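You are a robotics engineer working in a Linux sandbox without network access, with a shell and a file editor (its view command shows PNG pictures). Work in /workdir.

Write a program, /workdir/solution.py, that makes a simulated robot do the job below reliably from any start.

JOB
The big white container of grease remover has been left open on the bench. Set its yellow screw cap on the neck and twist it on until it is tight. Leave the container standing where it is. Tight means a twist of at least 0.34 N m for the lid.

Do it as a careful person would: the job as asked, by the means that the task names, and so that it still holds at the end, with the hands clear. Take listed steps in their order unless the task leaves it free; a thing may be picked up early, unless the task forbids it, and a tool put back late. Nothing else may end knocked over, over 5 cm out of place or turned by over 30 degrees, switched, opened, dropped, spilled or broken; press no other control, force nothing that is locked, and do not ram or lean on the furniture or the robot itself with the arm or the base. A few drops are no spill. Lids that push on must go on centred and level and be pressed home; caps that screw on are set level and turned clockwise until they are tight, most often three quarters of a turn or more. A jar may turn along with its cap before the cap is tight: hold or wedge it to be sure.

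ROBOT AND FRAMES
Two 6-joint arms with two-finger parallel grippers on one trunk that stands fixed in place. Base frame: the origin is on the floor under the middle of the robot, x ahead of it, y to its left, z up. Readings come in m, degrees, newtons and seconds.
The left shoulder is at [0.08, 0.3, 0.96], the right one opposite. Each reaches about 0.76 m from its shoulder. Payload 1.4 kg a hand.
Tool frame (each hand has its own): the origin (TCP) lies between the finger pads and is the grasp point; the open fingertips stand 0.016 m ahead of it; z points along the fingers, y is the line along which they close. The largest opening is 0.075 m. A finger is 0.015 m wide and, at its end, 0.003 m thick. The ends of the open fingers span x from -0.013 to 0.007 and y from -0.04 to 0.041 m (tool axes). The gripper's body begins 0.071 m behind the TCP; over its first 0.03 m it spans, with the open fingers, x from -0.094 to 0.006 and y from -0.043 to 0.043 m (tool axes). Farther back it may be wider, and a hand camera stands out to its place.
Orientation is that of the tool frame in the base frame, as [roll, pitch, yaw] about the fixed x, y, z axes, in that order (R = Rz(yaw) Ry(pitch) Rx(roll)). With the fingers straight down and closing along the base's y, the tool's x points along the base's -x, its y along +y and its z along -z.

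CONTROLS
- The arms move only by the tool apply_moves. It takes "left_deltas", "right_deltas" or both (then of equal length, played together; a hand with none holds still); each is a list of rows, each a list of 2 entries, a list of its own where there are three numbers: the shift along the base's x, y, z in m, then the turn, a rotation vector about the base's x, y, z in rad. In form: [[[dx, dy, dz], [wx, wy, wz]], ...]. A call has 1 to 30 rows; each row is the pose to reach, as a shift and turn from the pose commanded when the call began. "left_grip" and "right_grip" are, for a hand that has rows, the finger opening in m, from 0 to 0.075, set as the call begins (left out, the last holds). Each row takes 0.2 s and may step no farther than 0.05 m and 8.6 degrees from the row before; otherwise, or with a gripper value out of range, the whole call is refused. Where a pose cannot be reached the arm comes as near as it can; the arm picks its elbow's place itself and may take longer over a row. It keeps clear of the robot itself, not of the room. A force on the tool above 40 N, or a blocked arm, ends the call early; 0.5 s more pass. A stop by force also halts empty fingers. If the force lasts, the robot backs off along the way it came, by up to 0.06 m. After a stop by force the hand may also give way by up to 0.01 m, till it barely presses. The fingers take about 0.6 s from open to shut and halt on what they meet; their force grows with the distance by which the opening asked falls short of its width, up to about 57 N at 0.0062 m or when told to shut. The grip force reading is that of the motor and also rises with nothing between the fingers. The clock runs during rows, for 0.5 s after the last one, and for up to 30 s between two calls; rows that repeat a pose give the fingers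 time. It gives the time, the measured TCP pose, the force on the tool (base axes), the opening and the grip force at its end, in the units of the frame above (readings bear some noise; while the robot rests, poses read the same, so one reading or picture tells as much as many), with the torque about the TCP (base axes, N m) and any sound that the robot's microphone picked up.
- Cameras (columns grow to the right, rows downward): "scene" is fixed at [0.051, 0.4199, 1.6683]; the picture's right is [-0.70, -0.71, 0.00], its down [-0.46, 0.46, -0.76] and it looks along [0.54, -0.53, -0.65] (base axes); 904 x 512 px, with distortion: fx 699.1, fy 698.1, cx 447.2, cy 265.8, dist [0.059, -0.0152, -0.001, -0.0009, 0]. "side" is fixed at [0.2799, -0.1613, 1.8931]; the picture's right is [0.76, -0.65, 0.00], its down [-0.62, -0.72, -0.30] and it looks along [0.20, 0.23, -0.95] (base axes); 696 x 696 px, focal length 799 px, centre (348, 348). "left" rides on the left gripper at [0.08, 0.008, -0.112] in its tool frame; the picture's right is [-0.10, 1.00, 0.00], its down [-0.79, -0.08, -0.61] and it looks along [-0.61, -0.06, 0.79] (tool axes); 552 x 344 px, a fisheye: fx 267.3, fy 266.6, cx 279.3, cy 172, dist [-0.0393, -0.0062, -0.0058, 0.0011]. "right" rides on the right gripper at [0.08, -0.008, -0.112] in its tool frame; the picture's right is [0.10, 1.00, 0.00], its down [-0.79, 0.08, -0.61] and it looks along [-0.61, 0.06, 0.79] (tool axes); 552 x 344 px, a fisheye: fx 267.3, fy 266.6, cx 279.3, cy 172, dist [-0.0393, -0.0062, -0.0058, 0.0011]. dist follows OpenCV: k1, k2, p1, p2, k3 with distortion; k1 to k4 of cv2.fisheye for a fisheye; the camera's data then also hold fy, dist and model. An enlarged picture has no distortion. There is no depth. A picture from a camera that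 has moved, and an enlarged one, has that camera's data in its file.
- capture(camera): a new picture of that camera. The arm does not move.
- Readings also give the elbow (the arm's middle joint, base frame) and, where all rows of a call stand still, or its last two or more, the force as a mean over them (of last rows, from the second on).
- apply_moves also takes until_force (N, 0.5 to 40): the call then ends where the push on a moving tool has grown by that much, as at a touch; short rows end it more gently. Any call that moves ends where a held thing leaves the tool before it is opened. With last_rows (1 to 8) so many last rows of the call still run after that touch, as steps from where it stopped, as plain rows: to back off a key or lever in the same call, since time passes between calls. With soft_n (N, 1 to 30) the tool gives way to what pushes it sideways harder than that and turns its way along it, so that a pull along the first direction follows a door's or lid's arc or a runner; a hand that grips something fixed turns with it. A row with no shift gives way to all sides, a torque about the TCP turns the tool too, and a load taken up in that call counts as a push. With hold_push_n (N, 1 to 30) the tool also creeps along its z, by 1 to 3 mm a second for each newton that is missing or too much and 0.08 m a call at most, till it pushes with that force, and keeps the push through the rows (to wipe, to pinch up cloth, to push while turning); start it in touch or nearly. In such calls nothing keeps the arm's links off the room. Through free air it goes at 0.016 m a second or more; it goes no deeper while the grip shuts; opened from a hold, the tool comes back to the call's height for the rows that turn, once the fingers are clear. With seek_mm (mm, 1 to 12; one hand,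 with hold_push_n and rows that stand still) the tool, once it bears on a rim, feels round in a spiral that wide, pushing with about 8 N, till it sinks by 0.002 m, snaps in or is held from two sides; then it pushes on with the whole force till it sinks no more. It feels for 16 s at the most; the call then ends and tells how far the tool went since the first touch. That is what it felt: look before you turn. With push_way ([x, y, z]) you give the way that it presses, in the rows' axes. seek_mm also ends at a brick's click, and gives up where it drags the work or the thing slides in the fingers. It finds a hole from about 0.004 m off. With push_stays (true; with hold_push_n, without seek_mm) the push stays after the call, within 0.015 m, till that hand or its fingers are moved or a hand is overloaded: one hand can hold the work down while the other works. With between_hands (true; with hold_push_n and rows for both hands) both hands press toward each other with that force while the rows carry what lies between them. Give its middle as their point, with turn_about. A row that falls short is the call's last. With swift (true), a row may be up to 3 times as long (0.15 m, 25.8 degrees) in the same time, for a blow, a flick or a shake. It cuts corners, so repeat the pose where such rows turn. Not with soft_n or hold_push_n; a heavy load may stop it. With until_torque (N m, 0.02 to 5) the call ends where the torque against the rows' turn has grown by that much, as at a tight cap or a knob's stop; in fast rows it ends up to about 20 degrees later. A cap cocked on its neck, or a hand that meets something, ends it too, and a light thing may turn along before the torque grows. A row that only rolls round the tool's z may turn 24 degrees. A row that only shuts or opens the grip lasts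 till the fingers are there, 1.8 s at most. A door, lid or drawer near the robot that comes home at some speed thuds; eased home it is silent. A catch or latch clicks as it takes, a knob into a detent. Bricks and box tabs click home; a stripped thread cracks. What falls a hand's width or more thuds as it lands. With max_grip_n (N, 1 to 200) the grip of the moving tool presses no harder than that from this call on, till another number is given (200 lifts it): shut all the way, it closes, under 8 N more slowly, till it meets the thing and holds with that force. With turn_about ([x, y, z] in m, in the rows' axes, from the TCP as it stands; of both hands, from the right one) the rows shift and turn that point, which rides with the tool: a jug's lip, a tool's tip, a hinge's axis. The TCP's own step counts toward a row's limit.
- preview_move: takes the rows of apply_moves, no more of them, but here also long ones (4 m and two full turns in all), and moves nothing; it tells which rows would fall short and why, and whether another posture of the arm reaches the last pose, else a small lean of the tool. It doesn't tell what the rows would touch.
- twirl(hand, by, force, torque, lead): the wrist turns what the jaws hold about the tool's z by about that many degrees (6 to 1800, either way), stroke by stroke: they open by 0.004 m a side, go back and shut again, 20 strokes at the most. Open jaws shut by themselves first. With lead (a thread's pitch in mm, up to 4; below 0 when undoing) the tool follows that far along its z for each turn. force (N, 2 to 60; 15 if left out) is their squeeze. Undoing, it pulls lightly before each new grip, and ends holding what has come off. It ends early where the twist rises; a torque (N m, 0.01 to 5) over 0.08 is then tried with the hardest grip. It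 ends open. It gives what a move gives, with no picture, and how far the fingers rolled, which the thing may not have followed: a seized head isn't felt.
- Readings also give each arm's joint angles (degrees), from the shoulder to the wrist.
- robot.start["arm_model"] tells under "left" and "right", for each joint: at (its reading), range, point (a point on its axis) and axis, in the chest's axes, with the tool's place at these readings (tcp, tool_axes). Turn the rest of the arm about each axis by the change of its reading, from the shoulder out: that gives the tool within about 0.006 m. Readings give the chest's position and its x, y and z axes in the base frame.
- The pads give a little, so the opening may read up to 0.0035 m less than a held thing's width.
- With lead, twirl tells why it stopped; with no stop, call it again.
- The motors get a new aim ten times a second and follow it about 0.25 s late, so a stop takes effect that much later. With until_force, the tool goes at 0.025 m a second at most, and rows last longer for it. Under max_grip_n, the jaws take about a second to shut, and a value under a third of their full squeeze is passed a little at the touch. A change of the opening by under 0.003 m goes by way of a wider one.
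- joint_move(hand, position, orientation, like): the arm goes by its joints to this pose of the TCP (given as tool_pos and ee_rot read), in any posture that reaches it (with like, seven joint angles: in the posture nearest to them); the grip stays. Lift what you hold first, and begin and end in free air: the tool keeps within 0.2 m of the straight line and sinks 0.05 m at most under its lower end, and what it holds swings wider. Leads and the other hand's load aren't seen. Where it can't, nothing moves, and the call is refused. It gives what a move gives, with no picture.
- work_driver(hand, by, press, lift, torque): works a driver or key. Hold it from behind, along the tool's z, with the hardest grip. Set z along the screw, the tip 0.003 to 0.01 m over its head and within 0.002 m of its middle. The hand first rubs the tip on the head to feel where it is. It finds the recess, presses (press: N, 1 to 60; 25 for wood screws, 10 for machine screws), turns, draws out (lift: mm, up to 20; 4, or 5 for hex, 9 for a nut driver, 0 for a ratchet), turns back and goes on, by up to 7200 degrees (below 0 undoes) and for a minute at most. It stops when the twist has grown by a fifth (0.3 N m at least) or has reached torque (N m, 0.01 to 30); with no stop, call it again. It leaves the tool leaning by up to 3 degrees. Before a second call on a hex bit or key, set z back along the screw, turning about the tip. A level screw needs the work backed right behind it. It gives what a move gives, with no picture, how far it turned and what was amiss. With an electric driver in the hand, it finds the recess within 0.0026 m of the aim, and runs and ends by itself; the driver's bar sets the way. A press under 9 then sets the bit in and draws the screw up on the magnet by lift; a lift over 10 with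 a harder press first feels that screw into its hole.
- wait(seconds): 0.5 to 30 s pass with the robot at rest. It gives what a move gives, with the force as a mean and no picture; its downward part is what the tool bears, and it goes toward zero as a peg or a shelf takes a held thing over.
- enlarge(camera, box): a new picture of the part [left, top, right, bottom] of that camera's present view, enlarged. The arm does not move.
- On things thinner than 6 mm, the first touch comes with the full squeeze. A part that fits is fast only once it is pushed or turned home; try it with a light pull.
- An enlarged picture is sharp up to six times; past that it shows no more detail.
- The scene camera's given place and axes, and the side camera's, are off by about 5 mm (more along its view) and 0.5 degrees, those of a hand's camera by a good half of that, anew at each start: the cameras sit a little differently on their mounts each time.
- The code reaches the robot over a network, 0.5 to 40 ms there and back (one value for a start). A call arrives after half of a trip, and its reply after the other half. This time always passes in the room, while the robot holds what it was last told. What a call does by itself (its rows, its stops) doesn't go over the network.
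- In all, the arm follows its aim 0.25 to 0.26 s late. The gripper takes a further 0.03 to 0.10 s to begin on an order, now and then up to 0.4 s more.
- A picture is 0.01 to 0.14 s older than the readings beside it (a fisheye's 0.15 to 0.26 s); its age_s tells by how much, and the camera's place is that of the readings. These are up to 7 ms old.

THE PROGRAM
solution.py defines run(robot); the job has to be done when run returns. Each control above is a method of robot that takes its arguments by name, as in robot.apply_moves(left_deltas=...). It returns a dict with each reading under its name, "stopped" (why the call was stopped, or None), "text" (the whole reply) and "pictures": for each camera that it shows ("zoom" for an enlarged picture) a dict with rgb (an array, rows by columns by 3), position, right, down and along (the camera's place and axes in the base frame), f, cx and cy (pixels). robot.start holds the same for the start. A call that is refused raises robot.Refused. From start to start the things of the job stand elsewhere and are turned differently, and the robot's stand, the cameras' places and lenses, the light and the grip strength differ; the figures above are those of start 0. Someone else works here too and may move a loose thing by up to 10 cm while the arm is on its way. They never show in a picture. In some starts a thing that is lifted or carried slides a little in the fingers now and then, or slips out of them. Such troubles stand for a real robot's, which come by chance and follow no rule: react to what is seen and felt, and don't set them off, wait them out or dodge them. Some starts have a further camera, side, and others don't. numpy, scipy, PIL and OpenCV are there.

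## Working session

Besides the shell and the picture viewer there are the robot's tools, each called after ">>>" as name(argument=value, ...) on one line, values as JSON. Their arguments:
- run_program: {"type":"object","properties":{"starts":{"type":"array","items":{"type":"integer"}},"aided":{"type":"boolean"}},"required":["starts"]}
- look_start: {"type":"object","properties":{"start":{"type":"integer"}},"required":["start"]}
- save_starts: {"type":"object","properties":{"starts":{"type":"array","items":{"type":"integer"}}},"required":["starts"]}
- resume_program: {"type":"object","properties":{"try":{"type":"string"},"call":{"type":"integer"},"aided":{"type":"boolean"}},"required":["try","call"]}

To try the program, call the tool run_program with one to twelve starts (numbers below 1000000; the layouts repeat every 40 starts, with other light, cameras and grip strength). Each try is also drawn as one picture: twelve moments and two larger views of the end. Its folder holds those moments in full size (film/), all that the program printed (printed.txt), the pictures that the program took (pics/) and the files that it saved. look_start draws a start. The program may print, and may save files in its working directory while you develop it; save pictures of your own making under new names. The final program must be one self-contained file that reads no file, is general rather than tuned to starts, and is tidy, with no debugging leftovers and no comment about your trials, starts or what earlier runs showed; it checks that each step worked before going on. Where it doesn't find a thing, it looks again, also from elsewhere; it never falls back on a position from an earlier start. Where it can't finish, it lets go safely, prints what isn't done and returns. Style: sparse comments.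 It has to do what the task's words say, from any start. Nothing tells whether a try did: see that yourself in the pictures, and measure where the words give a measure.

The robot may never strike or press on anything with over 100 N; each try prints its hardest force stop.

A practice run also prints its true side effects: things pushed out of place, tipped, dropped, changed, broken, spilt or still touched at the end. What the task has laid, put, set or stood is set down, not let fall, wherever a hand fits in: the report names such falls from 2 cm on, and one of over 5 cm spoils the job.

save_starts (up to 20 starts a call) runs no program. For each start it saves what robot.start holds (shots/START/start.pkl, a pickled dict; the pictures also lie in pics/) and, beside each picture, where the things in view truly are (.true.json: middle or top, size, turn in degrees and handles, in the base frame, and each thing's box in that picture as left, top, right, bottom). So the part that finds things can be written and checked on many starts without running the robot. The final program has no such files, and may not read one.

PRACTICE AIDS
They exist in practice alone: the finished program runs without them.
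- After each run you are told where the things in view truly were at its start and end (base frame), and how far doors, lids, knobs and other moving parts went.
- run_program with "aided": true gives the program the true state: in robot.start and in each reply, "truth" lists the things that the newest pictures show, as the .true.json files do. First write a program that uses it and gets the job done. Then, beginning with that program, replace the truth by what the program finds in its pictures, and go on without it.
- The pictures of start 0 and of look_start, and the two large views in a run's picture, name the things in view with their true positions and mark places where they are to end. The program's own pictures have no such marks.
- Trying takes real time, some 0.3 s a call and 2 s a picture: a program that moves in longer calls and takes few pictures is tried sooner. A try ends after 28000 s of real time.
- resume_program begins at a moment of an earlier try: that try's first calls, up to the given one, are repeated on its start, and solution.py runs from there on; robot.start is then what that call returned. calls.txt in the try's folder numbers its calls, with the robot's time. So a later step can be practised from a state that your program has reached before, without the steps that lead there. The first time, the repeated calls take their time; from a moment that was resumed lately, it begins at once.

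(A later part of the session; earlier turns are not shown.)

```bash
cd /workdir && cat src/35_jug.py src/40_cap.py
```

```text
def rounded_level(z, back, front, half_width, corner):
    ring = circle(UP, 24)
    side = np.sign(ring.round(6) + 1e-9)
    x = np.where(side[:, 0] > 0, front - corner, back + corner)
    return np.column_stack([x, side[:, 1] * (half_width - corner), np.full(24, z - MOUTH_Z + BENCH_Z)]) + corner * ring


JUG_PARTS = [
    np.vstack([rounded_level(0.004, -0.089, 0.089, 0.061, 0.022), rounded_level(0.122, -0.091, 0.091, 0.063, 0.024)]),
    np.vstack([rounded_level(0.1, -0.091, 0.035, 0.063, 0.024), rounded_level(0.207, -0.088, 0.035, 0.061, 0.022),
               rounded_level(0.232, -0.06, 0.03, 0.052, 0.012), rounded_level(0.254, -0.024, 0.024, 0.024, 0.024)]),
    np.vstack([rounded_level(0.12, 0.068, 0.09, 0.011, 0.01), rounded_level(0.218, 0.066, 0.088, 0.011, 0.01),
               rounded_level(0.243, 0.02, 0.066, 0.011, 0.01)]),
    np.vstack([rounded_level(z, -0.021, 0.021, 0.021, 0.021) for z in (0.25, 0.271)]),
]
YAWS = np.arange(0, 360, 6)


def jug_outline(view, mouth, yaw):
    """Pixels and outward normals along the container's silhouette, its handle at the heading yaw."""
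    turn = rot(UP * np.radians(yaw))
    outlines = [along_hull(convex_hull(view.project(mouth + part @ turn.T)), 0.005 / view.pixel_size(mouth)) for part in JUG_PARTS]
    pixels, normals = map(np.vstack, zip(*outlines))
    depth = np.array([(pixels @ normal.T - (edge * normal).sum(1)).max(1) for edge, normal in outlines])
    shown = depth.min(0) > -1.0
    return pixels[shown], normals[shown]


def silhouette_likeness(view, mouth, yaw):
    uv, normals = jug_outline(view, mouth, yaw)
    pixel = view.pixel_size(mouth)
    across = uv[:, None] + np.linspace(-0.004, 0.004, 5)[:, None] / pixel * normals[:, None]
    fall = -(nearest(view.edges(1.2), across) * normals[:, None]).sum(-1)
    return ((np.maximum(fall, -0.4 * fall) ** 2).max(1) * view.inside(uv)).mean()


def pale_shoulder(view, mouth):
    """Share of the surface round the neck that is as pale as the container."""
    toward = unit((view.pos - mouth) * [1, 1, 0])
    ring = circle(UP, 36)
    ring = ring[ring @ toward > -0.2]
    points = mouth + np.vstack([0.028 * ring - 0.018 * UP, 0.04 * ring - 0.028 * UP])
    colours = nearest(view.rgb, view.project(points)).astype(float)
    return np.mean((colours.min(1) > 1.05 * np.median(view.rgb[::8, ::8])) & (np.ptp(colours, axis=1) < 0.25 * colours.max(1)))


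def neck_candidates(view, low, high):
    """Places over a box of the bench where this view may show the open neck: (likeness, mouth), the best first."""
    levels = MOUTH_Z + np.array([-0.03, -0.015, 0, 0.015, 0.03] if view.on_hand else [0])
    places = np.stack(np.meshgrid(np.arange(low[0], high[0], 0.0025), np.arange(low[1], high[1], 0.0025), levels), -1)
    blur = round(max(1.0, 0.0014 / view.pixel_size(places.mean((0, 1, 2)))), 1)
    likeness = np.array([neck_likeness(view, row, blur) for row in places])
    peaks = (likeness == maximum_filter(likeness, (9, 9, 1))) & (likeness > 0.15)
    found = [(like * pale_shoulder(view, mouth), mouth) for like, mouth in zip(likeness[peaks], places[peaks])]
    return sorted(found, key=lambda candidate: -candidate[0])


def jug_sightings(view, low, high):
    """Ways that this view may show the container: (score, mouth, likeness by yaw, whether capped), the best first."""
    candidates = [(like, mouth, False) for like, mouth in neck_candidates(view, low, high)[:4]]
    for fit in cap_sightings(view, low, high, MOUTH_Z + CAP_SEATED):
        candidates.append((fit.share, view.on_level(view.project(fit.centre), MOUTH_Z + CAP_SEATED) - CAP_SEATED * UP, True))
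    sightings = []
    for like, mouth, capped in candidates:
        by_yaw = np.array([silhouette_likeness(view, mouth, yaw) for yaw in YAWS])
        sightings.append((np.sqrt(like * by_yaw.max()), mouth, by_yaw, capped))
    return sorted(sightings, key=lambda sighting: -sighting[0])
CAP_PROFILE = np.array([[0.0212, 0.011], [0.0222, 0.0107], [0.0229, 0.0100], [0.0232, 0.009],
                        [0.0240, -0.0105], [0.0236, -0.011], [0.0225, -0.011]])
BEARINGS = circle(UP, 144)[:, :2]


def cap_pixels(view, centre, axis):
    """Pixels that span the cap's silhouette, and those round its opening."""
    rings = view.project(centre + CAP_PROFILE[:, None, :1] * circle(axis, 64) + CAP_PROFILE[:, None, 1:] * axis)
    return rings.reshape(-1, 2), rings[-1]


def cap_outline(view, centre, axis, spacing):
    """Pixels along the silhouette and, from below, the opening's near edge, where the neck may show
    behind; their normals out of the yellow; and which belong to the opening."""
    (uv, normals), (rim, outward) = (along_hull(convex_hull(pixels), spacing / view.pixel_size(centre))
                                     for pixels in cap_pixels(view, centre, axis))
    upward = unit(view.project(centre + 0.001 * axis) - view.project(centre))
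    near = (outward @ upward > 0.4) & (unit(centre - CAP_HEIGHT / 2 * axis - view.pos) @ axis > 0.1)
    return np.vstack([uv, rim[near]]), np.vstack([normals, -outward[near]]), np.arange(len(uv) + near.sum()) >= len(uv)


def cap_likeness(view, centre, axis, shifts, blur):
    """How much of the cap's outline runs along edges of yellow, for each shift of the cap."""
    uv, normals, _ = cap_outline(view, centre, axis, 0.004)
    uv = view.project(view.pos + view.rays(uv) * norm(centre - view.pos) + shifts[:, None])
    edges = view.yellow_edges(max(1.0, blur / view.pixel_size(centre)))
    fall = -(nearest(edges, uv) * normals).sum(-1) * view.inside(uv)
    return (fall * np.abs(fall) * np.where(fall > 0, 1.0, 0.5)).mean(1)


def search_cap(views, centre, axis, reach):
    """The place within reach where the cap's outline suits the views best, sought from coarse to fine."""
    sight = unit(centre - views[0].pos)
    frame, depth = np.vstack([circle(sight, 4)[:2], sight]), reach
    while True:
        step = max(reach / 9, 0.001)
        across, along = np.arange(-reach, reach + step / 2, step), np.linspace(-depth, depth, 19 if len(views) > 1 else 11)
        shifts = np.column_stack(grid(across, across, along)) @ frame
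        likeness = sum(cap_likeness(view, centre, axis, shifts, 0.6 * step) for view in views)
        centre = centre + shifts[likeness.argmax()]
        if step < 0.0015:
            return centre
        reach, depth = 3 * step, 3 * step if len(views) > 1 else 0.6 * depth


def outside_cap(view, edge, inner, centre, axis):
    """How far (m) each pixel lies outside the cap's silhouette or, where inner, outside its opening."""
    body, opening = ((pixels @ BEARINGS.T).max(0) for pixels in cap_pixels(view, centre, axis))
    return (edge @ BEARINGS.T - np.where(inner[:, None], opening, body)).max(1) * view.pixel_size(centre)


def edges_near_cap(view, centre, axis, window):
    """The clearest edge from yellow to not yellow by each point of the cap's outline, and its weight."""
    pixel = view.pixel_size(centre)
    uv, normals, inner = cap_outline(view, centre, axis, 0.001)
    steps = np.linspace(-1, 1, 31) * max(window / pixel, 2.0)
    across, out = uv[:, None] + steps[:, None] * normals[:, None], normals[:, None]

    def change(way):
        return norm(np.dstack([sample(plane, across + way) - sample(plane, across - way) for plane in view.colours]))

    side = max(2.0, 0.0006 / pixel) * out
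    fading = np.clip((sample(view.yellow, across - side) - sample(view.yellow, across + side)) / 0.25, 0, 1)
    response = np.maximum(change(out) - 2 * change(out[..., ::-1] * [1, -1]), 0) * fading**2
    offset, strength = peak_offsets(response, steps)
    weight = np.clip(strength / 5 - 0.4, 0, 1) * (np.abs(offset) < 0.9 * steps[-1]) * view.inside(uv, 3)
    return uv + offset[:, None] * normals, inner, weight


class CapFit:
    """The cap's pose that explains its outline in one or more views, and the share of the outline found."""

    def __init__(self, views, centre, axis=UP, reach=0.02, tilt_sd=4.0, height_sd=0.03):
        self.centre, self.axis, self.share, self.error = centre, axis, 0.0, np.inf
        if not views:
            return
        spread = np.array([0.03, 0.03, height_sd, np.radians(tilt_sd), np.radians(tilt_sd)])
        self.centre = search_cap(views, centre, axis, reach)
        x = np.r_[self.centre - centre, 0, 0]

        def misfit(y):
            gaps = [outside_cap(*point, centre + y[:3], tipped(axis, y[3:])) * weight for *point, weight in points]
            return np.concatenate(gaps + [y / spread])

        for window in (0.003, 0.002, 0.002, 0.0015, 0.001, 0.0008, 0.0008):
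            points, shares = [], []
            for view in views:
                edge, inner, weight = edges_near_cap(view, self.centre, self.axis, window)
                scale = max(0.4 * window, 0.6 * view.pixel_size(centre))
                miss = outside_cap(view, edge, inner, self.centre, self.axis) / scale
                points.append((view, edge, inner, np.sqrt(weight / (1 + miss**2)) * 0.3 / scale))
                shares.append(np.sum(weight * (np.abs(miss) < 1.5)) / np.sum(~inner))
            result = least_squares(misfit, x, x_scale=[0.001] * 3 + [0.03] * 2, max_nfev=5)
            x = result.x
            self.centre, self.axis = centre + x[:3], tipped(axis, x[3:])
        self.shares = shares  # DEV
        self.share, self.error = max(shares), np.sqrt(np.diag(np.linalg.inv(result.jac.T @ result.jac))[:3].max())

    @property
    def ok(self):
        return self.share > 0.35


def cap_sightings(view, low, high, level=CAP_ON_BENCH):
    """Fits of a cap at this level to the yellow patches over a box of the bench, the best first."""
    count, labels, _, middles = cv2.connectedComponentsWithStats((view.yellow > 0.2).astype(np.uint8))
    areas = np.bincount(labels[view.yellow > 0.36], minlength=count)
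    fits = []
    for middle, area in zip(middles[areas > 20], areas[areas > 20]):
        place = view.on_level(middle, level)
        if (low < place[:2]).all() and (place[:2] < high).all() and 3e-4 < area * view.pixel_size(place)**2 < 6e-3:
            doubt = np.radians(view.angle_sd) * norm(place - view.pos)
            fit = CapFit([view], place, reach=0.02, tilt_sd=view.angle_sd, height_sd=doubt)
            if fit.share > 0.5 and abs(fit.centre[2] - level) < 0.02 + 3 * doubt:
                fits.append(fit)
    return sorted(fits, key=lambda fit: -fit.share)


def bench_edge(view):
    """The x of the bench's front edge, its innermost long straight line, and the length (m) seen of it."""
    xs, ys = np.arange(0.3, 0.74, 0.002), np.arange(-0.4, 0.4, 0.004)
    grey = np.log(view.grey(0.8) + 25)
    lines = []
    for slant in np.radians(np.arange(-3, 3.01, 0.1) * view.angle_sd):
        x, y = np.meshgrid(xs, ys, indexing="ij")
        uv = view.project(np.dstack([x + slant * y, y, np.full_like(x, BENCH_Z)]))
        rise = np.gradient(sample(grey, uv), axis=0)
        calm = np.roll(maximum_filter(np.abs(rise), (11, 1)), -10, 0) < np.maximum(0.02, 0.15 * np.abs(rise))
        lines.append((np.clip(np.abs(rise) / 0.02 - 0.6, 0, 1) * calm * view.inside(uv, 2)).sum(1) * 0.004)
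        lines[-1] = np.vstack([lines[-1], (np.abs(rise) * calm * view.inside(uv, 2)).sum(1)])
    length, strength = np.max(lines, 0)
    inner = np.flatnonzero(length > 0.6 * length.max())
    if not len(inner):
        return 0.0, 0.0
    first = max(0, inner[-1] - 4)
    best = first + strength[first:inner[-1] + 1].argmax()
    return xs[best], length[first:inner[-1] + 1].max()
```

```bash
cd /workdir && cat src/50_arm.py src/60_room.py
```

```text
class Body:
    """The robot, its latest readings and pictures, and the corrections of its cameras' poses."""

    def __init__(self, robot):
        self.robot, self.readings = robot, robot.start
        self.fixed = [name for name in ("side", "scene") if name in robot.start["pictures"]]
        self.latest, self.corrections = {}, {camera: (np.eye(3), np.zeros(3)) for camera in self.fixed}
        self.still = True

    def move(self, **arguments):
        self.readings, self.still = self.robot.apply_moves(**arguments), False
        self.dev(arguments)  # DEV
        return self.readings

    def settle(self):
        if not self.still:
            self.readings, self.still = self.robot.wait(seconds=0.5), True
            self.dev()  # DEV

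    def view(self, camera, picture):
        return View(picture, camera not in self.fixed).moved(*self.corrections[camera])

    def look(self, camera):
        self.latest[camera] = self.view(camera, self.robot.capture(camera=camera)["pictures"][camera])
        return self.latest[camera]

    def zoom(self, camera, point, radius):
        """An enlarged picture round a point, for a camera that has not moved since its last look."""
        view = self.latest[camera]
        middle = view.project(point)
        if not view.inside(middle, 10):
            return None
        self.settle()
        half = max(radius / view.pixel_size(point), 24)
        box = np.r_[np.maximum(middle - half, 0), np.minimum(middle + half, view.size)]
        reply = self.robot.enlarge(camera=camera, box=[int(side) for side in box])
        return self.view(camera, reply["pictures"]["zoom"])

    def anchor(self, camera, seen, axis, true):
        """Correct a camera's pose so that what it has at seen, along axis, stands upright at true."""
        turn = turn_between(axis, UP)
        shift = true - turn @ seen
        old_turn, old_shift = self.corrections[camera]
        self.corrections[camera] = turn @ old_turn, turn @ old_shift + shift
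        self.latest[camera].moved(turn, shift)


JOINTS = [0, 1, 3, 4, 5, 6]
EASE = 4
STIFFNESS = np.array([80.0, 80.0, 80.0, 10.0, 10.0, 10.0])  # N m per radian
# Balls (x, y, z, radius in the tool frame) round the open fingers, the camera and the gripper's body.
FINGER_BALLS = [[x, y * side, z, r] for side in (1, -1)
                for x, y, z, r in ([-0.003, 0.036, 0.008, 0.008], [-0.008, 0.036, -0.015, 0.011], [-0.018, 0.034, -0.045, 0.016])]
CAMERA_BALLS = [[0.085, 0, -0.118, 0.018], [0.055, 0, -0.118, 0.008], [0.03, 0, -0.118, 0.008]]
PALM_BALLS = [[x, y, -0.09, 0.022] for x in (-0.018, -0.072) for y in (-0.026, 0.026)] + [[-0.043, 0, -0.135, 0.042]]
HAND_BALLS = np.array(FINGER_BALLS + CAMERA_BALLS + PALM_BALLS)
BALL_RADII = np.r_[HAND_BALLS[:, 3], [0.045] * 9]
BEHIND_FINGERS = np.arange(len(BALL_RADII)) >= len(FINGER_BALLS)


def eased(path):
    """The path after its first point, begun and ended slowly so that the arm does not ring."""
    at = np.cumsum(np.convolve(np.ones(len(path) - 1), np.ones(EASE) / EASE))
    return np.column_stack([np.interp(at, np.arange(len(path)), column) for column in path.T])


class Arm:
    """One arm's kinematics, and moves that allow for the friction in its soft joints."""

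    def __init__(self, body, side):
        start = body.robot.start
        model = start["arm_model"][side]
        chest, frame = np.array(start["chest position"]), np.array(start["chest axes"])
        self.body, self.side = body, side
        self.zero = np.radians(model["at"])[JOINTS]
        self.range = np.radians(model["range"])[JOINTS]
        self.safe_range = self.range + np.radians([3, -3])
        self.safe_range[2, 0] = np.radians(32)  # a straighter elbow makes the arm jump
        self.points = np.array(model["point"])[JOINTS] @ frame + chest
        self.axes = unit(np.array(model["axis"])[JOINTS] @ frame)
        self.tcp = np.array(model["tcp"]) @ frame + chest
        self.tool = Rotation.from_matrix((np.array(model["tool_axes"]) @ frame).T).as_matrix()
        self.offset = np.zeros(6)  # true joint angles less those read
        self.bias = np.radians([0, 0.1, 0.08, 0.03, 0, 0])  # angles read less those aimed at
        self.rest = self.aim = self.posture()
        self.effort = np.zeros(2)  # the downward push and the clockwise twist that the aim provides for
        place, axes = self.read_pose()
        camera = View(start["pictures"][side])
        self.lens, self.lens_axes = (camera.pos - place) @ axes, axes.T @ camera.axes

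    @property
    def limits(self):
        return self.safe_range + self.offset[:, None]

    def reading(self, name):
        return np.array(self.body.readings[f"{self.side}_{name}"], float)

    def read_pose(self):
        return self.reading("tool_pos"), Rotation.from_euler("xyz", self.reading("ee_rot"), degrees=True).as_matrix()

    def posture(self):
        return self.solve(*self.read_pose(), np.radians(self.reading("joint angles"))[JOINTS], self.range)[0] + self.offset

    def pose(self):
        return self.forward(self.posture())[:2]

    def look(self):
        self.body.settle()
        (read_place, read_axes), (place, axes) = self.read_pose(), self.pose()
        turn = axes @ read_axes.T
        self.body.corrections[self.side] = turn, place - turn @ read_place
        return self.body.look(self.side)

    def calibrate(self, fit, true):
        """Find the joint offsets by which the cap that the hand's camera has seen stands upright at true."""
        q = self.posture()
        place, axes = self.forward(q)[:2]
        point, way = (fit.centre - place) @ axes, fit.axis @ axes
        tilt_sd = np.radians(0.5 + 10 * max(0.92 - fit.share, 0))

        def misfit(change):
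            tcp, tool = self.forward(q + change)[:2]
            return np.r_[(tcp + tool @ point - true) / [0.0025, 0.0025, 0.0005], (tool @ way)[:2] / tilt_sd,
                         change / np.radians([1, 1, 1.5, 2.5, 2, 2.5])]

        change = least_squares(misfit, np.zeros(6)).x
        self.offset = self.offset + change
        log("calibrate", self.side, ((true - fit.centre) * 1e3).round(1), np.degrees(self.offset).round(1), misfit(change)[:5].round(1))  # DEV
        tcp, tool = self.forward(q + change)[:2]
        return tcp + tool @ point

    def holds_cap(self):
        return abs(self.reading("grip_width") - 2 * CAP_RADIUS + 0.002) < 0.005 and self.reading("gripper_force") > 8

    def facing(self, point):
        return bearing(point - self.points[0])

    def yaw(self):
        return bearing(self.pose()[1][:, 1] @ rot(UP * np.pi / 2))

    def forward(self, q):
        """TCP, tool axes, joint points and joint axes, for one posture or many."""
        turn, shift = np.eye(3) + np.zeros(q.shape[:-1] + (1, 1)), 0.0
        points, axes = [], []
        for point, axis, angle in zip(self.points, self.axes, np.moveaxis(q - self.zero, -1, 0)):
            points.append(turn @ point + shift)
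            axes.append(turn @ axis)
            cross, angle = np.cross(np.eye(3), axis), np.asarray(angle)[..., None, None]
            turn = turn @ (np.eye(3) + np.sin(angle) * cross + (1 - np.cos(angle)) * (cross @ cross))
            shift = points[-1] - turn @ point
        return turn @ self.tcp + shift, turn @ self.tool, np.stack(points, -2), np.stack(axes, -2)

    def solve(self, place, axes, seed=np.radians([0, 40, 75, 0, 90, 0]), limits=None):
        """Postures for tool poses, and whether each is reached."""
        low, high = (self.limits if limits is None else limits).T
        q = seed + np.zeros(np.broadcast_shapes(place.shape[:-1], axes.shape[:-2]) + (1,))
        for _ in range(30):
            tcp, tool, points, ways = self.forward(q)
            miss = np.concatenate([place - tcp, 0.2 * rotvec(axes @ np.swapaxes(tool, -1, -2))], -1)
            if norm(miss).max() < 2e-5:
                break
            rates = np.concatenate([np.cross(ways, tcp[..., None, :] - points), 0.2 * ways], -1)
            step = np.linalg.solve(rates @ np.swapaxes(rates, -1, -2) + 1e-5 * np.eye(6), rates @ miss[..., None])[..., 0]
            q = np.clip(q + step * 0.35 / np.maximum(np.abs(step).max(-1, keepdims=True), 0.35), low, high)
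        return q, norm(miss) < 0.001

    def reach(self, place, axes):
        q, reached = self.solve(place, axes)
        if not reached:
            raise Setback(f"a pose is out of the {self.side} arm's reach")
        return q

    def solve_near(self, places, axes):
        """Postures for a row of poses; where one is out of reach, the hand's pitch gives way."""
        q, reached = self.solve(places, axes, self.posture())
        for dip in sorted(np.r_[-12:0, 1:13], key=abs):
            if reached.all():
                break
            left = np.flatnonzero(~reached)
            q[left], reached[left] = self.solve(places[left], axes[left] @ rot([0, np.radians(dip), 0]), q[left])
        return q, reached.all()

    def balls(self, q):
        tcp, tool, points, _ = self.forward(q)
        hand = tcp[..., None, :] + HAND_BALLS[:, :3] @ np.swapaxes(tool, -1, -2)
        chain = points[..., [1, 2, 2, 2, 2, 3, 4, 4, 1], :], points[..., [2, 3, 3, 3, 3, 4, 5, 5, 2], :]
        share = np.array([0.75, 0, 0.25, 0.5, 0.75, 0, 0, 0.7, 0.4])[:, None]
        return np.concatenate([hand, chain[0] * (1 - share) + chain[1] * share], -2)

    def slack(self, q):
        lever = norm((self.forward(q)[0] - self.points[1])[:2])
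        return np.radians([0.17, 0.15 + 1.03 * lever, 0.46, 0.28, 0.26, 0.26])

    def send(self, aims, **options):
        rows, last = [], self.aim
        for aim in aims:
            places, axes = self.forward(np.array([last, aim]))[:2]
            count = int(max(norm(places[1] - places[0]) / 0.042, norm(rotvec(axes[1] @ axes[0].T)) / np.radians(7.8))) + 1
            rows += list(np.linspace(last, aim, count + 1)[1:])
            last = aim
        for first in range(0, len(rows), 30):
            part = rows[first:first + 30]
            places, axes = self.forward(np.array([self.aim] + part))[:2]
            deltas = np.stack([places[1:] - places[0], rotvec(axes[1:] @ axes[0].T)], 1)
            reply = self.body.move(**{f"{self.side}_deltas": deltas.tolist()}, **options)
            self.aim = part[-1]
            fault = reply["stopped"] or next((key for key in reply if "out of reach" in key), None)
            if fault:
                self.aim, self.effort = self.posture() - self.offset, np.zeros(2)
                raise Setback(fault)

    def strain(self, q, effort):
        """How far the soft joints must be aimed past a posture to push down and twist clockwise."""
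        tcp, _, points, ways = self.forward(q)
        return -(effort[0] * np.cross(ways, tcp - points) + effort[1] * ways)[:, 2] / STIFFNESS

    def follow(self, path, effort=(0.0, 0.0)):
        """Lead the joints through these postures, aiming past each by the slack that friction leaves."""
        last = self.posture()
        path = eased(np.vstack([last, path]))
        lead = self.aim - self.strain(last, self.effort) - (last - self.offset - self.bias)
        aims = []
        for q, share in zip(path, np.linspace(0, 1, len(path) + 1)[1:]):
            slack = self.slack(q)
            way = np.clip((q - last) / np.radians(0.12), -1, 1)
            lead = slack * way + (1 - np.abs(way)) * np.clip(lead + last - q, -slack, slack)
            aims.append(q - self.offset - self.bias + lead + self.strain(q, self.effort + share * (effort - self.effort)))
            last = q
        self.effort = np.array(effort, float)
        self.send(np.clip(aims, *(self.safe_range + np.radians([-2, 2])).T))

    def relax(self, change=0.0):
        """Aim the joints at where they stand, or that little way from it."""
        aim = self.posture() - self.offset - self.bias + change + self.slack(self.posture()) * np.sign(change)
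        count = 2 + int(self.effort[0])
        self.effort = np.zeros(2)
        self.send(np.linspace(self.aim, aim, count + 1)[1:])

    def trim_height(self, height):
        """Set the TCP's height by the wrist, which is far more exact than the joints before it."""
        for _ in range(4):
            self.body.settle()
            tcp, _, points, ways = self.forward(self.posture())
            if abs(height - tcp[2]) < 0.003:
                return
            self.relax(np.eye(6)[3] * (height - tcp[2]) / np.cross(ways[3], tcp - points[3])[2])

    def swing(self, path):
        """A long move through free air; where it ends tells how the joints hang."""
        self.follow(path)
        miss = self.posture() - path[-1]
        if np.abs(miss).max() > np.radians(6):
            raise Setback(f"the {self.side} arm did not arrive")
        self.bias = self.bias + 0.6 * miss

    def line(self, poses, step=0.02, turn=5.0):
        """Postures along straight lines from here through the poses, and whether all are reached."""
        place, axes = self.pose()
        places, turns = [], []
        for goal, goal_axes in poses:
            spin = rotvec(goal_axes @ axes.T)
            count = int(max(norm(goal - place) / step, np.degrees(norm(spin)) / turn)) + 1
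            shares = np.linspace(0, 1, count + 1)[1:, None]
            places.append(place + shares * (goal - place))
            turns.append(rot(shares * spin) @ axes)
            place, axes = goal, goal_axes
        return self.solve_near(np.vstack(places), np.vstack(turns))

    def glide(self, *poses, step=0.02, turn=5.0, settle=0, effort=(0.0, 0.0)):
        path, reached = self.line(poses, step, turn)
        if not reached:
            raise Setback(f"a pose is out of the {self.side} arm's reach")
        self.follow(path, effort)
        for _ in range(settle):
            if norm(self.pose()[0] - poses[-1][0]) > 0.002:
                self.follow(path[-1:])

    def open(self):
        self.send([self.aim], **{f"{self.side}_grip": WIDE_OPEN})

    def shut(self):
        self.send([self.aim], **{f"{self.side}_grip": 0.0}, max_grip_n=GRIP_FORCE)


class Hold:
    """Where the cap sits in a hand, in the tool's frame."""

    def __init__(self, arm, centre, axis):
        place, axes = arm.pose()
        self.arm, self.centre, self.axis = arm, (centre - place) @ axes, axis @ axes
        self.pitch = np.degrees(np.arctan2(-self.axis[2], -self.axis[0]))

    def cap(self):
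        place, axes = self.arm.pose()
        return place + axes @ self.centre, axes @ self.axis

    def pose(self, yaw, centre, axis=UP):
        """The tool's pose that puts the cap at this centre, along this axis."""
        axes = tool_axes(yaw, self.pitch)
        axes = turn_between(axes @ self.axis, axis) @ axes
        return centre - axes @ self.centre, axes
JUG_FACES = [ConvexHull(part).equations for part in
             JUG_PARTS[:3] + [np.vstack([rounded_level(z, -0.022, 0.022, 0.022, 0.022) for z in (0.25, 0.285)])]]


def corner_gap(*outside):
    outside = np.stack(outside, -1)
    return norm(np.maximum(outside, 0)) + np.minimum(outside.max(-1), 0)


class Room:
    """Where the bench's edge, the container and the cap were last seen."""

    def __init__(self):
        self.edge, self.mouth, self.yaw, self.capped, self.cap = 0.44, None, 0.0, False, None

    def bench_gap(self, balls, radii=BALL_RADII):
        """Free space from the bench, its drawer's handle, the gear to its sides and the robot's trunk."""
        x, y, z = np.moveaxis(balls - BENCH_Z * UP, -1, 0)
        ahead = self.edge - x
        return np.min([corner_gap(ahead, z), corner_gap(ahead - 0.033, z + 0.087),
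                       corner_gap(ahead + 0.08, 0.4 - np.abs(y), z - 0.14), corner_gap(x - 0.1, np.abs(y) - 0.16)], 0) - radii

    def jug_gap(self, balls, radii=BALL_RADII):
        if self.mouth is None:
            return (corner_gap(self.edge - balls[..., 0], balls[..., 2] - MOUTH_Z - 0.02) - radii).min(-1)
        local = (balls - self.mouth) @ rot(UP * np.radians(self.yaw))
        gaps = corner_gap(norm(local[..., :2]) - 0.105, local[..., 2] - 0.015)
        close = gaps < 0.1
        gaps[close] = np.min([(local[close] @ faces[:, :3].T + faces[:, 3]).max(-1) for faces in JUG_FACES], 0)
        return (gaps - radii).min(-1)

    def gap(self, balls, others):
        from_robot = balls[..., :len(HAND_BALLS), 0].min(-1) - 0.2
        gaps = [self.bench_gap(balls).min(-1), self.jug_gap(balls), arm_gap(balls, others), from_robot]
        if self.cap is not None:
            gaps.append((norm(balls - self.cap) - BALL_RADII - CAP_RADIUS).min(-1))
        return np.min(gaps, 0)


def arm_gap(balls, others):
    """Free space between postures' balls and those of the other arm in one posture or several."""
    others = others.reshape(-1, 3)
    apart = np.sqrt(np.maximum((balls**2).sum(-1)[..., None] + (others**2).sum(-1) - 2 * balls @ others.T, 0))
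    return (apart - BALL_RADII[:, None] - np.resize(BALL_RADII, len(others))).min((-1, -2)) - 0.01


def joint_line(arm, start, goal):
    places = arm.forward(np.array([start, goal]))[0]
    count = int(max(np.abs(goal - start).max() / np.radians(5), norm(places[1] - places[0]) / 0.03)) + 2
    return np.linspace(start, goal, count + 1)[1:]


def free_route(room, arm, goal, others):
    """Postures from here to a goal that keep clear of everything, by way of one more if need be."""
    start = arm.posture()
    ends = room.gap(arm.balls(np.array([start, goal])), others)
    rng = np.random.default_rng(0)
    drawn_back = (start + goal) / 2 + np.radians([0, -25, 20, 0, 0, 0])
    scatter = rng.normal(size=(300, 6)) * np.radians([20, 20, 22, 25, 20, 15])
    vias = np.vstack([(start + goal) / 2, (start + goal) / 2 + 0.5 * scatter[:80], drawn_back + scatter[80:]])
    vias = np.clip(vias, *arm.limits.T)
    lengths = norm(vias - start) + norm(vias - goal)
    best, least = None, np.inf
    for length, via in zip(np.sort(lengths), vias[np.argsort(lengths)]):
        if length > least:
            break
        path = np.vstack([joint_line(arm, start, via), joint_line(arm, via, goal)])
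        leeway = np.minimum(ends[0] + 0.03 * norm(path - start), ends[1] + 0.03 * norm(path - goal)) - 0.004
        gap = room.gap(arm.balls(path), others)
        cost = length + 30 * np.maximum(np.minimum(0.06, leeway) - gap, 0).max()
        if cost < least and (gap > np.minimum(0.02, leeway)).all():
            best, least = path, cost
    if best is None:
        raise Setback(f"the {arm.side} arm finds no free way")
    return best
```

```bash
cd /workdir && cat src/70_plan.py src/75_scout.py src/78_turn.py
```

```text
CAP_AHEAD = 0.004  # of the TCP, when gripped
BACK_FROM_EDGE = 0.056
NEAR, FAR = 0.04, 0.13


def grip_pose(centre, yaw, pitch, back=0.0, up=0.0):
    """The tool's pose for a cap at this centre, drawn back and raised from it."""
    lift = np.where(np.asarray(pitch) > 20, 0.005, 0.0)[..., None]
    return centre - (back + CAP_AHEAD) * heading(yaw) + (up + lift) * UP, tool_axes(yaw, pitch)


def viewing_pose(centre, yaw, pitch, distance):
    """A pose from which the hand's own camera sees the cap on the bench ahead of the fingers."""
    axes = tool_axes(yaw, np.maximum(pitch, 26))
    return centre - axes @ [0.028, 0, distance], axes


def sighting_pose(centre, yaw, pitch):
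    """Above and behind a grip on the seated cap, so that the hand's camera sees over the container's handle."""
    return grip_pose(centre, yaw, pitch, 0.01, 0.024 - 0.0015 * pitch)


def carrying_height(pitch):
    """How far the cap is lifted off the bench; in a side grip the camera has to clear it too."""
    return 0.11 if pitch < 25 else 0.03


def standoff_pose(mouth, yaw, pitch):
    """Where the held cap waits, short of the neck and above it."""
    return grip_pose(mouth, yaw, pitch, 0.08, CAP_ON_THREAD + 0.03)


def grip_merit(room, arm, centre, yaw, pitch):
    """How much room the hand has to grip a cap on the bench in each of these ways; -inf for too little."""
    poses = [grip_pose(centre, yaw, pitch), grip_pose(centre, yaw, pitch, back=-0.006),
             viewing_pose(centre, yaw, pitch, NEAR), viewing_pose(centre, yaw, pitch, FAR)]
    q, reached = arm.solve(*map(np.stack, zip(*poses)))
    balls = arm.balls(q)
    jug = (room.jug_gap(balls) - np.c_[[0, 0, 0, 0.02]]).min(0)
    bench = room.bench_gap(balls[[0, 2, 3]])[..., BEHIND_FINGERS].min((0, -1))
    level = np.broadcast_to(pitch, jug.shape) < 20
    bench = np.where(level, room.bench_gap(balls[0])[..., len(FINGER_BALLS):len(FINGER_BALLS) + 3].min(-1) - 0.012, bench)
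    play = np.degrees(np.minimum(q[0] - arm.limits[:, 0], arm.limits[:, 1] - q[0])) / [1, 1, 3, 1, 1, 1]
    merit = (2 * np.minimum(jug, 0.035) + 2 * np.minimum(bench, 0.014) + 0.002 * np.minimum(play.min(-1), 6)
             - 0.0002 * np.abs(yaw - arm.facing(centre)))
    return np.where(reached.all(0) & (jug > 0.004) & (bench > np.where(level, 0.0, -0.012)), merit, -np.inf)


def best_grips(room, arm, centres, pitches):
    """For each centre the merit, yaw and pitch of the best grip."""
    index, swivel, pitch = grid(np.arange(len(centres)), np.arange(-48, 49, 8), pitches)
    yaw = arm.facing(centres[index]) + swivel
    merit = grip_merit(room, arm, centres[index], yaw, pitch).reshape(len(centres), -1)
    best = merit.argmax(1) + merit.shape[1] * np.arange(len(centres))
    return merit.max(1), yaw[best], pitch[best]


def edge_spots(room):
    """Free places for the cap along the bench's edge."""
    ys = np.arange(-0.33, 0.26, 0.03)
    spots = np.column_stack([np.full(len(ys), room.edge + BACK_FROM_EDGE), ys, np.full(len(ys), CAP_ON_BENCH)])
    return spots[room.jug_gap(spots[:, None] + 0.01 * UP, CAP_RADIUS) > 0.025]


def staging_plan(room, arms, capper, pitch):
    """Which arm sets the cap down where, for the capping hand: arm, pitch, yaw, spot, yaw at the spot."""
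    spots = edge_spots(room)
    worth = 2 * best_grips(room, capper, spots, [pitch])[0] - 0.05 * norm(spots - room.cap)
    plans = []
    for arm in arms:
        for tilt in (55, 47, 43, 40, 37, 35, 33):
            merit, yaws, _ = best_grips(room, arm, np.vstack([room.cap, spots]), [tilt])
            total = 2 * merit[0] + merit[1:] + worth
            k = total.argmax()
            plans.append((total[k], arm, tilt, yaws[0], spots[k], yaws[k + 1]))
    total, *plan = max(plans, key=lambda plan: plan[0])
    if total == -np.inf:
        raise Setback("the hands have no room to grip the cap")
    return plan


def turning_plan(room, arm, spare):
    """Worth, pitch, first and last yaw of the best clockwise stroke on the seated cap."""
    facing = arm.facing(room.mouth)
    yaws, pitches = facing + np.arange(-30, 30.1, 2.5), np.array([1, 3, 5, 8])
    q, reached = arm.solve(*grip_pose(room.mouth + spare * heading(facing), yaws, pitches[:, None], up=CAP_SEATED))
    gaps = room.jug_gap(arm.balls(q)[..., BEHIND_FINGERS, :], BALL_RADII[BEHIND_FINGERS])
    plans = [(0.0, pitches[0], facing, facing)]
    for pitch, usable, gap in zip(pitches, reached & (gaps > 0.003), gaps):
        for start, end in np.flatnonzero(np.diff(np.r_[False, usable, False])).reshape(-1, 2):
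            plans.append((yaws[end - 1] - yaws[start] + 700 * min(gap[start:end].min(), 0.012), pitch, yaws[end - 1], yaws[start]))
    return max(plans)


def capping_plan(room, arm):
    """How well this arm can seat and turn the cap, and the pitch that suits it best."""
    facing = arm.facing(room.mouth)
    pitch, spare = grid([2, 5, 8, 11, 14], np.arange(0, 0.041, 0.004))
    hover = room.mouth + spare[:, None] * heading(facing) + (CAP_ON_THREAD + 0.012) * UP
    reached = arm.solve(*grip_pose(hover, facing, pitch + np.array([[-4], [4]])))[1].all(0)
    worth = np.where(reached, 500 * spare - np.abs(pitch - 8), -20 - pitch)
    return turning_plan(room, arm, 0.006)[0] + worth.max(), pitch[worth.argmax()]


def side_grip_plan(room, arms):
    """The capping arm, its pitch, and its yaw for gripping the cap where it lies; None if it cannot."""
    plans = []
    for arm in arms:
        worth, pitch = capping_plan(room, arm)
        merit, yaws, _ = best_grips(room, arm, np.vstack([room.cap, edge_spots(room)]), [pitch])
        ready = merit[0] > merit[1:].max() - 0.018
        plans.append((worth + 8 * ready, arm, pitch, yaws[0] if ready else None))
    return max(plans, key=lambda plan: plan[0])[1:]


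def level_route(room, arm, start, goal, others):
    """Postures that carry the held cap from one pose to another, level and over the bench."""
    (a, a_axes), (b, b_axes) = start, goal
    x, y, z = grid(np.arange(room.edge + 0.05, 0.78, 0.035), np.arange(-0.35, 0.36, 0.035), [max(a[2], b[2])])
    vias = np.vstack([(a + b) / 2, np.column_stack([x, y, z])])
    cost = norm(vias - a) + norm(vias - b) + (vias[:, 2] > 1.0) * np.maximum(room.edge + 0.13 - vias[:, 0], 0)
    swivels = [bearing(axes[:, 1]) - 90 - arm.facing(place) for place, axes in (start, goal)]
    pitches = [np.degrees(np.arctan2(-axes[2, 2], -axes[2, 0])) for axes in (a_axes, b_axes)]
    ends = room.jug_gap(arm.balls(arm.solve(np.array([a, b]), np.array([a_axes, b_axes]))[0]))
    for margin in (0.03, 0.012):
        for via in vias[np.argsort(cost)][:50]:
            places = np.vstack([np.linspace(u, v, int(norm(v - u) / 0.022) + 2)[1:] for u, v in ((a, via), (via, b))])
            share = np.linspace(0, 1, len(places) + 1)[1:]
            axes = tool_axes(arm.facing(places) + np.interp(share, [0, 1], swivels), np.interp(share, [0, 1], pitches))
            path, reached = arm.solve_near(places, axes)
            balls = arm.balls(path)
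            leeway = np.minimum(ends[0] + 0.1 * norm(places - a), ends[1] + 0.1 * norm(places - b)) - 0.005
            if (reached and (room.jug_gap(balls) > np.minimum(margin, leeway)).all()
                    and room.bench_gap(balls).min() > 0.004 and arm_gap(balls, others).min() > 0):
                return path
    raise Setback(f"the {arm.side} arm finds no way to carry the cap")


def sight_gap(balls, eye, point):
    """How far the balls keep from the cone of sight between an eye and a cap at this point."""
    line = (point - eye)[..., None, :]
    share = np.clip(((balls - eye[..., None, :]) * line).sum(-1) / norm(line)**2, 0, 1)
    gaps = norm(balls - eye[..., None, :] - share[..., None] * line) - BALL_RADII - 0.035 * share
    return np.where(share * norm(line) > 0.04, gaps, 1.0).min(-1)


def watching_postures(room, arm, yaw, others, eyes):
    """Postures from which this arm's camera sees the neck from beside the other hand, the best first."""
    low, high = arm.limits.T
    toward = arm.solve(*grip_pose(room.mouth - 0.2 * heading(arm.facing(room.mouth)), arm.facing(room.mouth), 10))[0][0]
    low, high = np.r_[toward - 0.9, -0.6, 0.5, low[3:] + 0.03], np.r_[toward + 0.9, 1.1, 2.2, high[3:] - 0.03]
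    q = np.random.default_rng(0).uniform(low, high, (200000, 6))
    places, axes = arm.forward(q)[:2]
    lens, target = places + axes @ arm.lens, room.mouth + 0.02 * UP
    sight = unit(target - lens)
    across, down, ahead = (np.einsum("ni,nij->nj", sight, axes) @ arm.lens_axes).T
    rise = np.degrees(np.arcsin(-sight[:, 2]))
    round_by = np.abs((bearing(sight) - yaw + 180) % 360 - 180)
    cost = (np.abs(round_by - 100) / 25 + np.abs(rise - 34) / 10 + norm(target - lens) / 0.1
            + norm(q - arm.rest) / 2 + np.abs(across))
    usable = (ahead > 0) & (np.abs(across) < 0.6) & (down > -0.44) & (down < np.minimum(np.abs(across) - 0.28, 0.2))
    usable &= (rise > 20) & (rise < 55) & (round_by > 35)
    best = np.flatnonzero(usable)[np.argsort(cost[usable])[:1500]]
    q, cost, balls = q[best], cost[best], arm.balls(q[best])
    gap = room.gap(balls, others)
    cost += 40 * np.maximum(0.07 - gap, 0) + sum(2.0 * (sight_gap(balls, eye, target) < 0.01) for eye in eyes)
    free = (gap > 0.03) & (sight_gap(balls, lens[best], target) > 0.005)
    return q[free][np.argsort(cost[free])]
SEARCH_LOW, SEARCH_HIGH = np.array([0.42, -0.42]), np.array([0.92, 0.46])


class Scout:
    """Keeps the room's picture true, and sights the cap with all the cameras that see the neck."""

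    def __init__(self, body, room, arms):
        self.body, self.room, self.arms = body, room, arms
        self.edge_seen, self.caps, self.by_yaw, self.eyes, self.watcher = False, {}, 0, [], None

    def other(self, arm):
        return self.arms[arm is self.arms[0]]

    def other_balls(self, arm):
        other = self.other(arm)
        return other.balls(other.posture())

    def travel(self, arm, posture):
        if np.abs(posture - arm.posture()).max() > np.radians(4):
            arm.swing(free_route(self.room, arm, posture, self.other_balls(arm)))

    def find_neck(self, camera, guess, reach, share=0.55):
        """The mouth's middle and axis as a camera has them, or None."""
        zoom = self.body.zoom(camera, guess, 0.04)
        if not zoom:
            return None
        centre, axis, found = fit_neck(zoom, guess, reach)
        log("neck", camera, centre, axis, round(found, 2))  # DEV
        return (centre, axis) if found >= share else None

    def find_jug(self, camera, view):
        """The mouth, the likeness by the handle's heading, and the open neck's fit (None under the cap); or None."""
        for score, mouth, by_yaw, capped in jug_sightings(view, SEARCH_LOW, SEARCH_HIGH)[:2]:
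            log("jug", camera, round(score, 2), mouth, YAWS[by_yaw.argmax()], capped)  # DEV
            if capped and score > 0.42:
                return mouth, by_yaw, None
            neck = not capped and score > 0.22 and self.find_neck(camera, mouth, 0.006)
            if neck:
                return neck[0] if view.on_hand else view.on_level(view.project(neck[0]), MOUTH_Z), by_yaw, neck
        return None

    def find_cap(self, view):
        for fit in cap_sightings(view, SEARCH_LOW, SEARCH_HIGH):
            return view.on_level(view.project(fit.centre), CAP_ON_BENCH)
        return None

    def lookouts(self):
        """Sets of views to search: as the arms stand, with the arms aside, then from each raised hand."""
        yield {camera: self.body.look(camera) for camera in self.body.fixed}
        for arm, side in zip(self.arms, (1, -1)):
            self.travel(arm, arm.rest + np.radians([30 * side, -10, 0, 0, 0, 0]))
        yield {camera: self.body.look(camera) for camera in self.body.fixed}
        for y, yaw in ((0.2, -22), (0.1, 8), (0.33, -40)):
            for arm, side in zip(self.arms, (1, -1)):
                self.travel(arm, arm.reach(np.array([0.41, side * y, 1.16]), tool_axes(side * yaw, 58)))
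                yield {arm.side: arm.look()}
                self.travel(arm, arm.rest)

    def survey(self):
        """Find the bench's edge, the container and the cap."""
        room = self.room
        room.mouth, room.cap, self.caps, self.watcher = None, None, {}, None
        for views in self.lookouts():
            for camera, view in views.items():
                self.take_in(camera, view)
            if self.edge_seen and room.mouth is not None and (room.capped or room.cap is not None):
                log("survey", room.edge, room.mouth, room.yaw, room.capped, room.cap, self.eyes)  # DEV
                return
        raise Trouble(f"the {'bench' if not self.edge_seen else 'container' if room.mouth is None else 'cap'} is not to be seen")

    def take_in(self, camera, view):
        room = self.room
        if not self.edge_seen:
            edge, length = bench_edge(view)
            if length > 0.25:
                room.edge, self.edge_seen = edge, True
        jug = self.find_jug(camera, view)
        if jug and room.mouth is None:
            room.mouth, room.capped = np.r_[jug[0][:2], MOUTH_Z], jug[2] is None
            self.by_yaw, self.eyes = 0, []
        if jug and camera not in self.eyes and norm(jug[0] - room.mouth) < 0.05:
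            self.by_yaw = self.by_yaw + jug[1]
            room.yaw = YAWS[self.by_yaw.argmax()]
            if not view.on_hand:
                self.eyes.append(camera)
                if jug[2] and not room.capped:
                    self.body.anchor(camera, *jug[2], room.mouth)
        cap = None if jug and jug[2] is None else self.find_cap(view)
        if cap is not None and not view.on_hand:
            self.caps[camera] = cap
        if room.cap is None:
            room.cap = cap

    def check_jug(self):
        """Raise a setback if the container no longer stands where it stood."""
        room = self.room
        for camera in self.eyes:
            jug = self.find_jug(camera, self.body.look(camera))
            if jug:
                yaw = YAWS[jug[1].argmax()]
                if norm(jug[0] - room.mouth) > 0.005 or abs((yaw - room.yaw + 90) % 180 - 90) > 20:
                    room.mouth, room.yaw = jug[0], yaw
                    raise Setback("the container has been moved")
                return

    def check_cap(self):
        for camera, before in self.caps.items():
            now = self.find_cap(self.body.look(camera))
            if now is not None:
                if norm(now - before) > 0.012:
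                    self.room.cap = now
                    raise Setback("the cap has been moved")
                return

    def post_watch(self, arm, yaw, busy):
        """Put the free hand where its camera sees the neck, clear of the busy one's way."""
        room, body = self.room, self.body
        arm.shut()
        lenses = [body.latest[camera].pos for camera in self.eyes]
        for posture in watching_postures(room, arm, yaw, busy, lenses)[:60:15]:
            self.travel(arm, posture)
            self.check_jug()
            for _, guess in neck_candidates(arm.look(), room.mouth - 0.08, room.mouth + 0.08)[:2]:
                neck = self.find_neck(arm.side, guess, 0.008, 0.6)
                if neck:
                    body.anchor(arm.side, *neck, room.mouth)
                    neck = self.find_neck(arm.side, room.mouth, 0.004, 0.75)
                    if neck:
                        body.anchor(arm.side, *neck, room.mouth)
                        self.watcher = arm.side
                        return
                    break
        raise Setback("the free hand's camera does not see the neck")

    def check_neck(self):
        neck = self.find_neck(self.watcher, self.room.mouth, 0.004)
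        if not neck or norm(neck[0] - self.room.mouth) > 0.004:
            raise Setback("the neck is no longer where it was")

    def own_view(self, arm, guess, axis=UP, reach=0.012):
        """The cap as the arm's own camera has it, which is true to the fingers."""
        fit = CapFit([arm.look()], guess, axis, reach, 4.0)
        zoom = self.body.zoom(arm.side, fit.centre, 0.04) if fit.share > 0.2 else None
        if zoom:
            fit = CapFit([zoom], fit.centre, axis, 0.01, 4.0)
        log_own(self, arm, fit)  # DEV
        return fit

    def all_views(self, guess, axis=UP, reach=0.012):
        """The cap relative to the neck, as the cameras set right by the neck have it together."""
        cameras = self.eyes + [self.watcher] * bool(self.watcher)
        views = [view for view in (self.body.zoom(camera, guess, 0.035 + reach) for camera in cameras) if view]
        fit = CapFit(views, guess, axis, reach, 4.0)
        log_held(self, fit, views, guess, axis)  # DEV
        return fit
AIMED_TWIST = TIGHT + 0.1  # allows for the readings' friction
PRESS = 4.8  # N; keeps the container from turning along


class Turner:
    """Turns the seated cap stroke by stroke. The hand's camera finds it at both ends of each."""

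    def __init__(self, scout, arm):
        self.scout, self.arm = scout, arm
        _, self.pitch, self.first, self.last = turning_plan(scout.room, arm, 0.003)
        log("turning", self.pitch, self.first, self.last)  # DEV
        if self.first - self.last < 12:
            raise Setback("the hand has no room to turn the cap")
        self.ends = np.array([scout.room.mouth + CAP_SEATED * UP] * 2)
        self.idle = self.twist = self.best = self.turned = self.strained = 0.0
        self.press = PRESS

    def centre(self, yaw):
        """Where the arm's model has the cap at this yaw; an error at the wrist moves it along an arc."""
        last, first, now = np.exp(1j * np.radians([self.last, self.first, yaw]))
        share, span = (now - last) / (first - last), self.ends[1] - self.ends[0]
        return self.ends[0] + share.real * span + share.imag * np.cross(UP, span)

    def sweep(self, yaw, up=0.0):
        start = self.arm.yaw()
        yaws = np.linspace(start, yaw, int(abs(yaw - start) / 6) + 2)[1:]
        self.arm.glide(*[sighting_pose(self.centre(at) + up * UP, at, self.pitch) for at in yaws], turn=7.5)

    def sight(self, end):
        for up, reach in ((0.0, 0.012), (0.012, 0.02)):
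            self.sweep((self.last, self.first)[end], up)
            fit = self.scout.own_view(self.arm, self.ends[end], reach=reach)
            if fit.share > 0.55:
                self.ends[end] = fit.centre
                return
        raise Setback("the cap is not seen on the neck")

    def gauge_friction(self):
        """The twist that the joints' friction shows in a stroke with open fingers."""
        self.sight(1)
        twists = []
        for yaw in np.linspace(self.first, self.last, 8)[1:]:
            self.sweep(yaw)
            twists.append(self.arm.reading("moment")[2])
        self.idle = np.mean(twists)
        log("idle", np.array(twists))  # DEV

    def grip(self):
        arm = self.arm
        self.sight(0)
        for _ in range(3):
            self.sight(1)
            arm.glide(grip_pose(self.ends[1], self.first, self.pitch), step=0.012)
            arm.trim_height(self.ends[1, 2])
            if abs(arm.pose()[0][2] - self.ends[1, 2]) < 0.006:
                arm.shut()
                if arm.holds_cap() and abs(arm.pose()[0][2] - self.ends[1, 2]) < 0.008:
                    return
                arm.open()
        raise Setback("the fingers get no good grip on the cap")

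    def stroke(self):
        """Grip, press, turn and let go; tells whether the cap would turn no further."""
        arm = self.arm
        self.grip()
        place, axes = arm.pose()
        hold = (self.ends[1] - place) @ axes
        shift, hold = -hold[1] * axes[:, 1], hold * [1, 0, 1]
        yaw = start = arm.yaw()
        twists, stuck = [0.0, 0.0], False
        try:
            arm.follow([arm.posture()], (self.press, 0.0))
            while yaw > self.last and not stuck:
                step = min(3 if self.twist > 0.12 else 6, yaw - self.last + 0.5)
                yaw -= step
                axes = tool_axes(yaw, self.pitch) @ rot([0, 0, np.arcsin(arm.pose()[1][2, 1])])
                arm.glide((self.centre(yaw) + shift - axes @ hold, axes), turn=7.5, effort=(self.press, self.twist))
                twists.append(arm.reading("moment")[2] - self.idle)
                self.twist = np.clip(0.3 * self.twist + 0.7 * twists[-1], 0, 0.7)
                self.best = max(self.best, np.mean(twists[-3:]), np.mean(twists[-2:]) - 0.04)
                self.strained = 0.0 if max(twists[-2:]) < 0.14 and len(twists) > 3 else self.strained + step * (twists[-1] > 0.2)
                stuck = self.best > AIMED_TWIST or self.strained > 28
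                log("twist", round(twists[-1], 2), round(self.twist, 2), round(self.strained))  # DEV
        except Setback:  # an arm that trails its aim too far is stopped as blocked
            self.press *= 0.75
        self.turned += start - arm.yaw()
        arm.relax()
        arm.open()
        log("stroke", self.turned, self.best, self.strained, stuck)  # DEV
        return stuck

    def tighten(self):
        """Tells whether the cap took a tight cap's twist. A stop is tried again in a fresh grip,
        unless the hand has strained for so long that the container must be turning along."""
        self.gauge_friction()
        stops = 0
        for _ in range(30):
            stops = stops + 1 if self.stroke() else 0
            if stops == 2 or (stops and self.strained > 20):
                return self.best > TIGHT + 0.04
            if self.turned > 720 or self.press < 0.4 * PRESS:
                break
            self.best = 0.0
        return False
```

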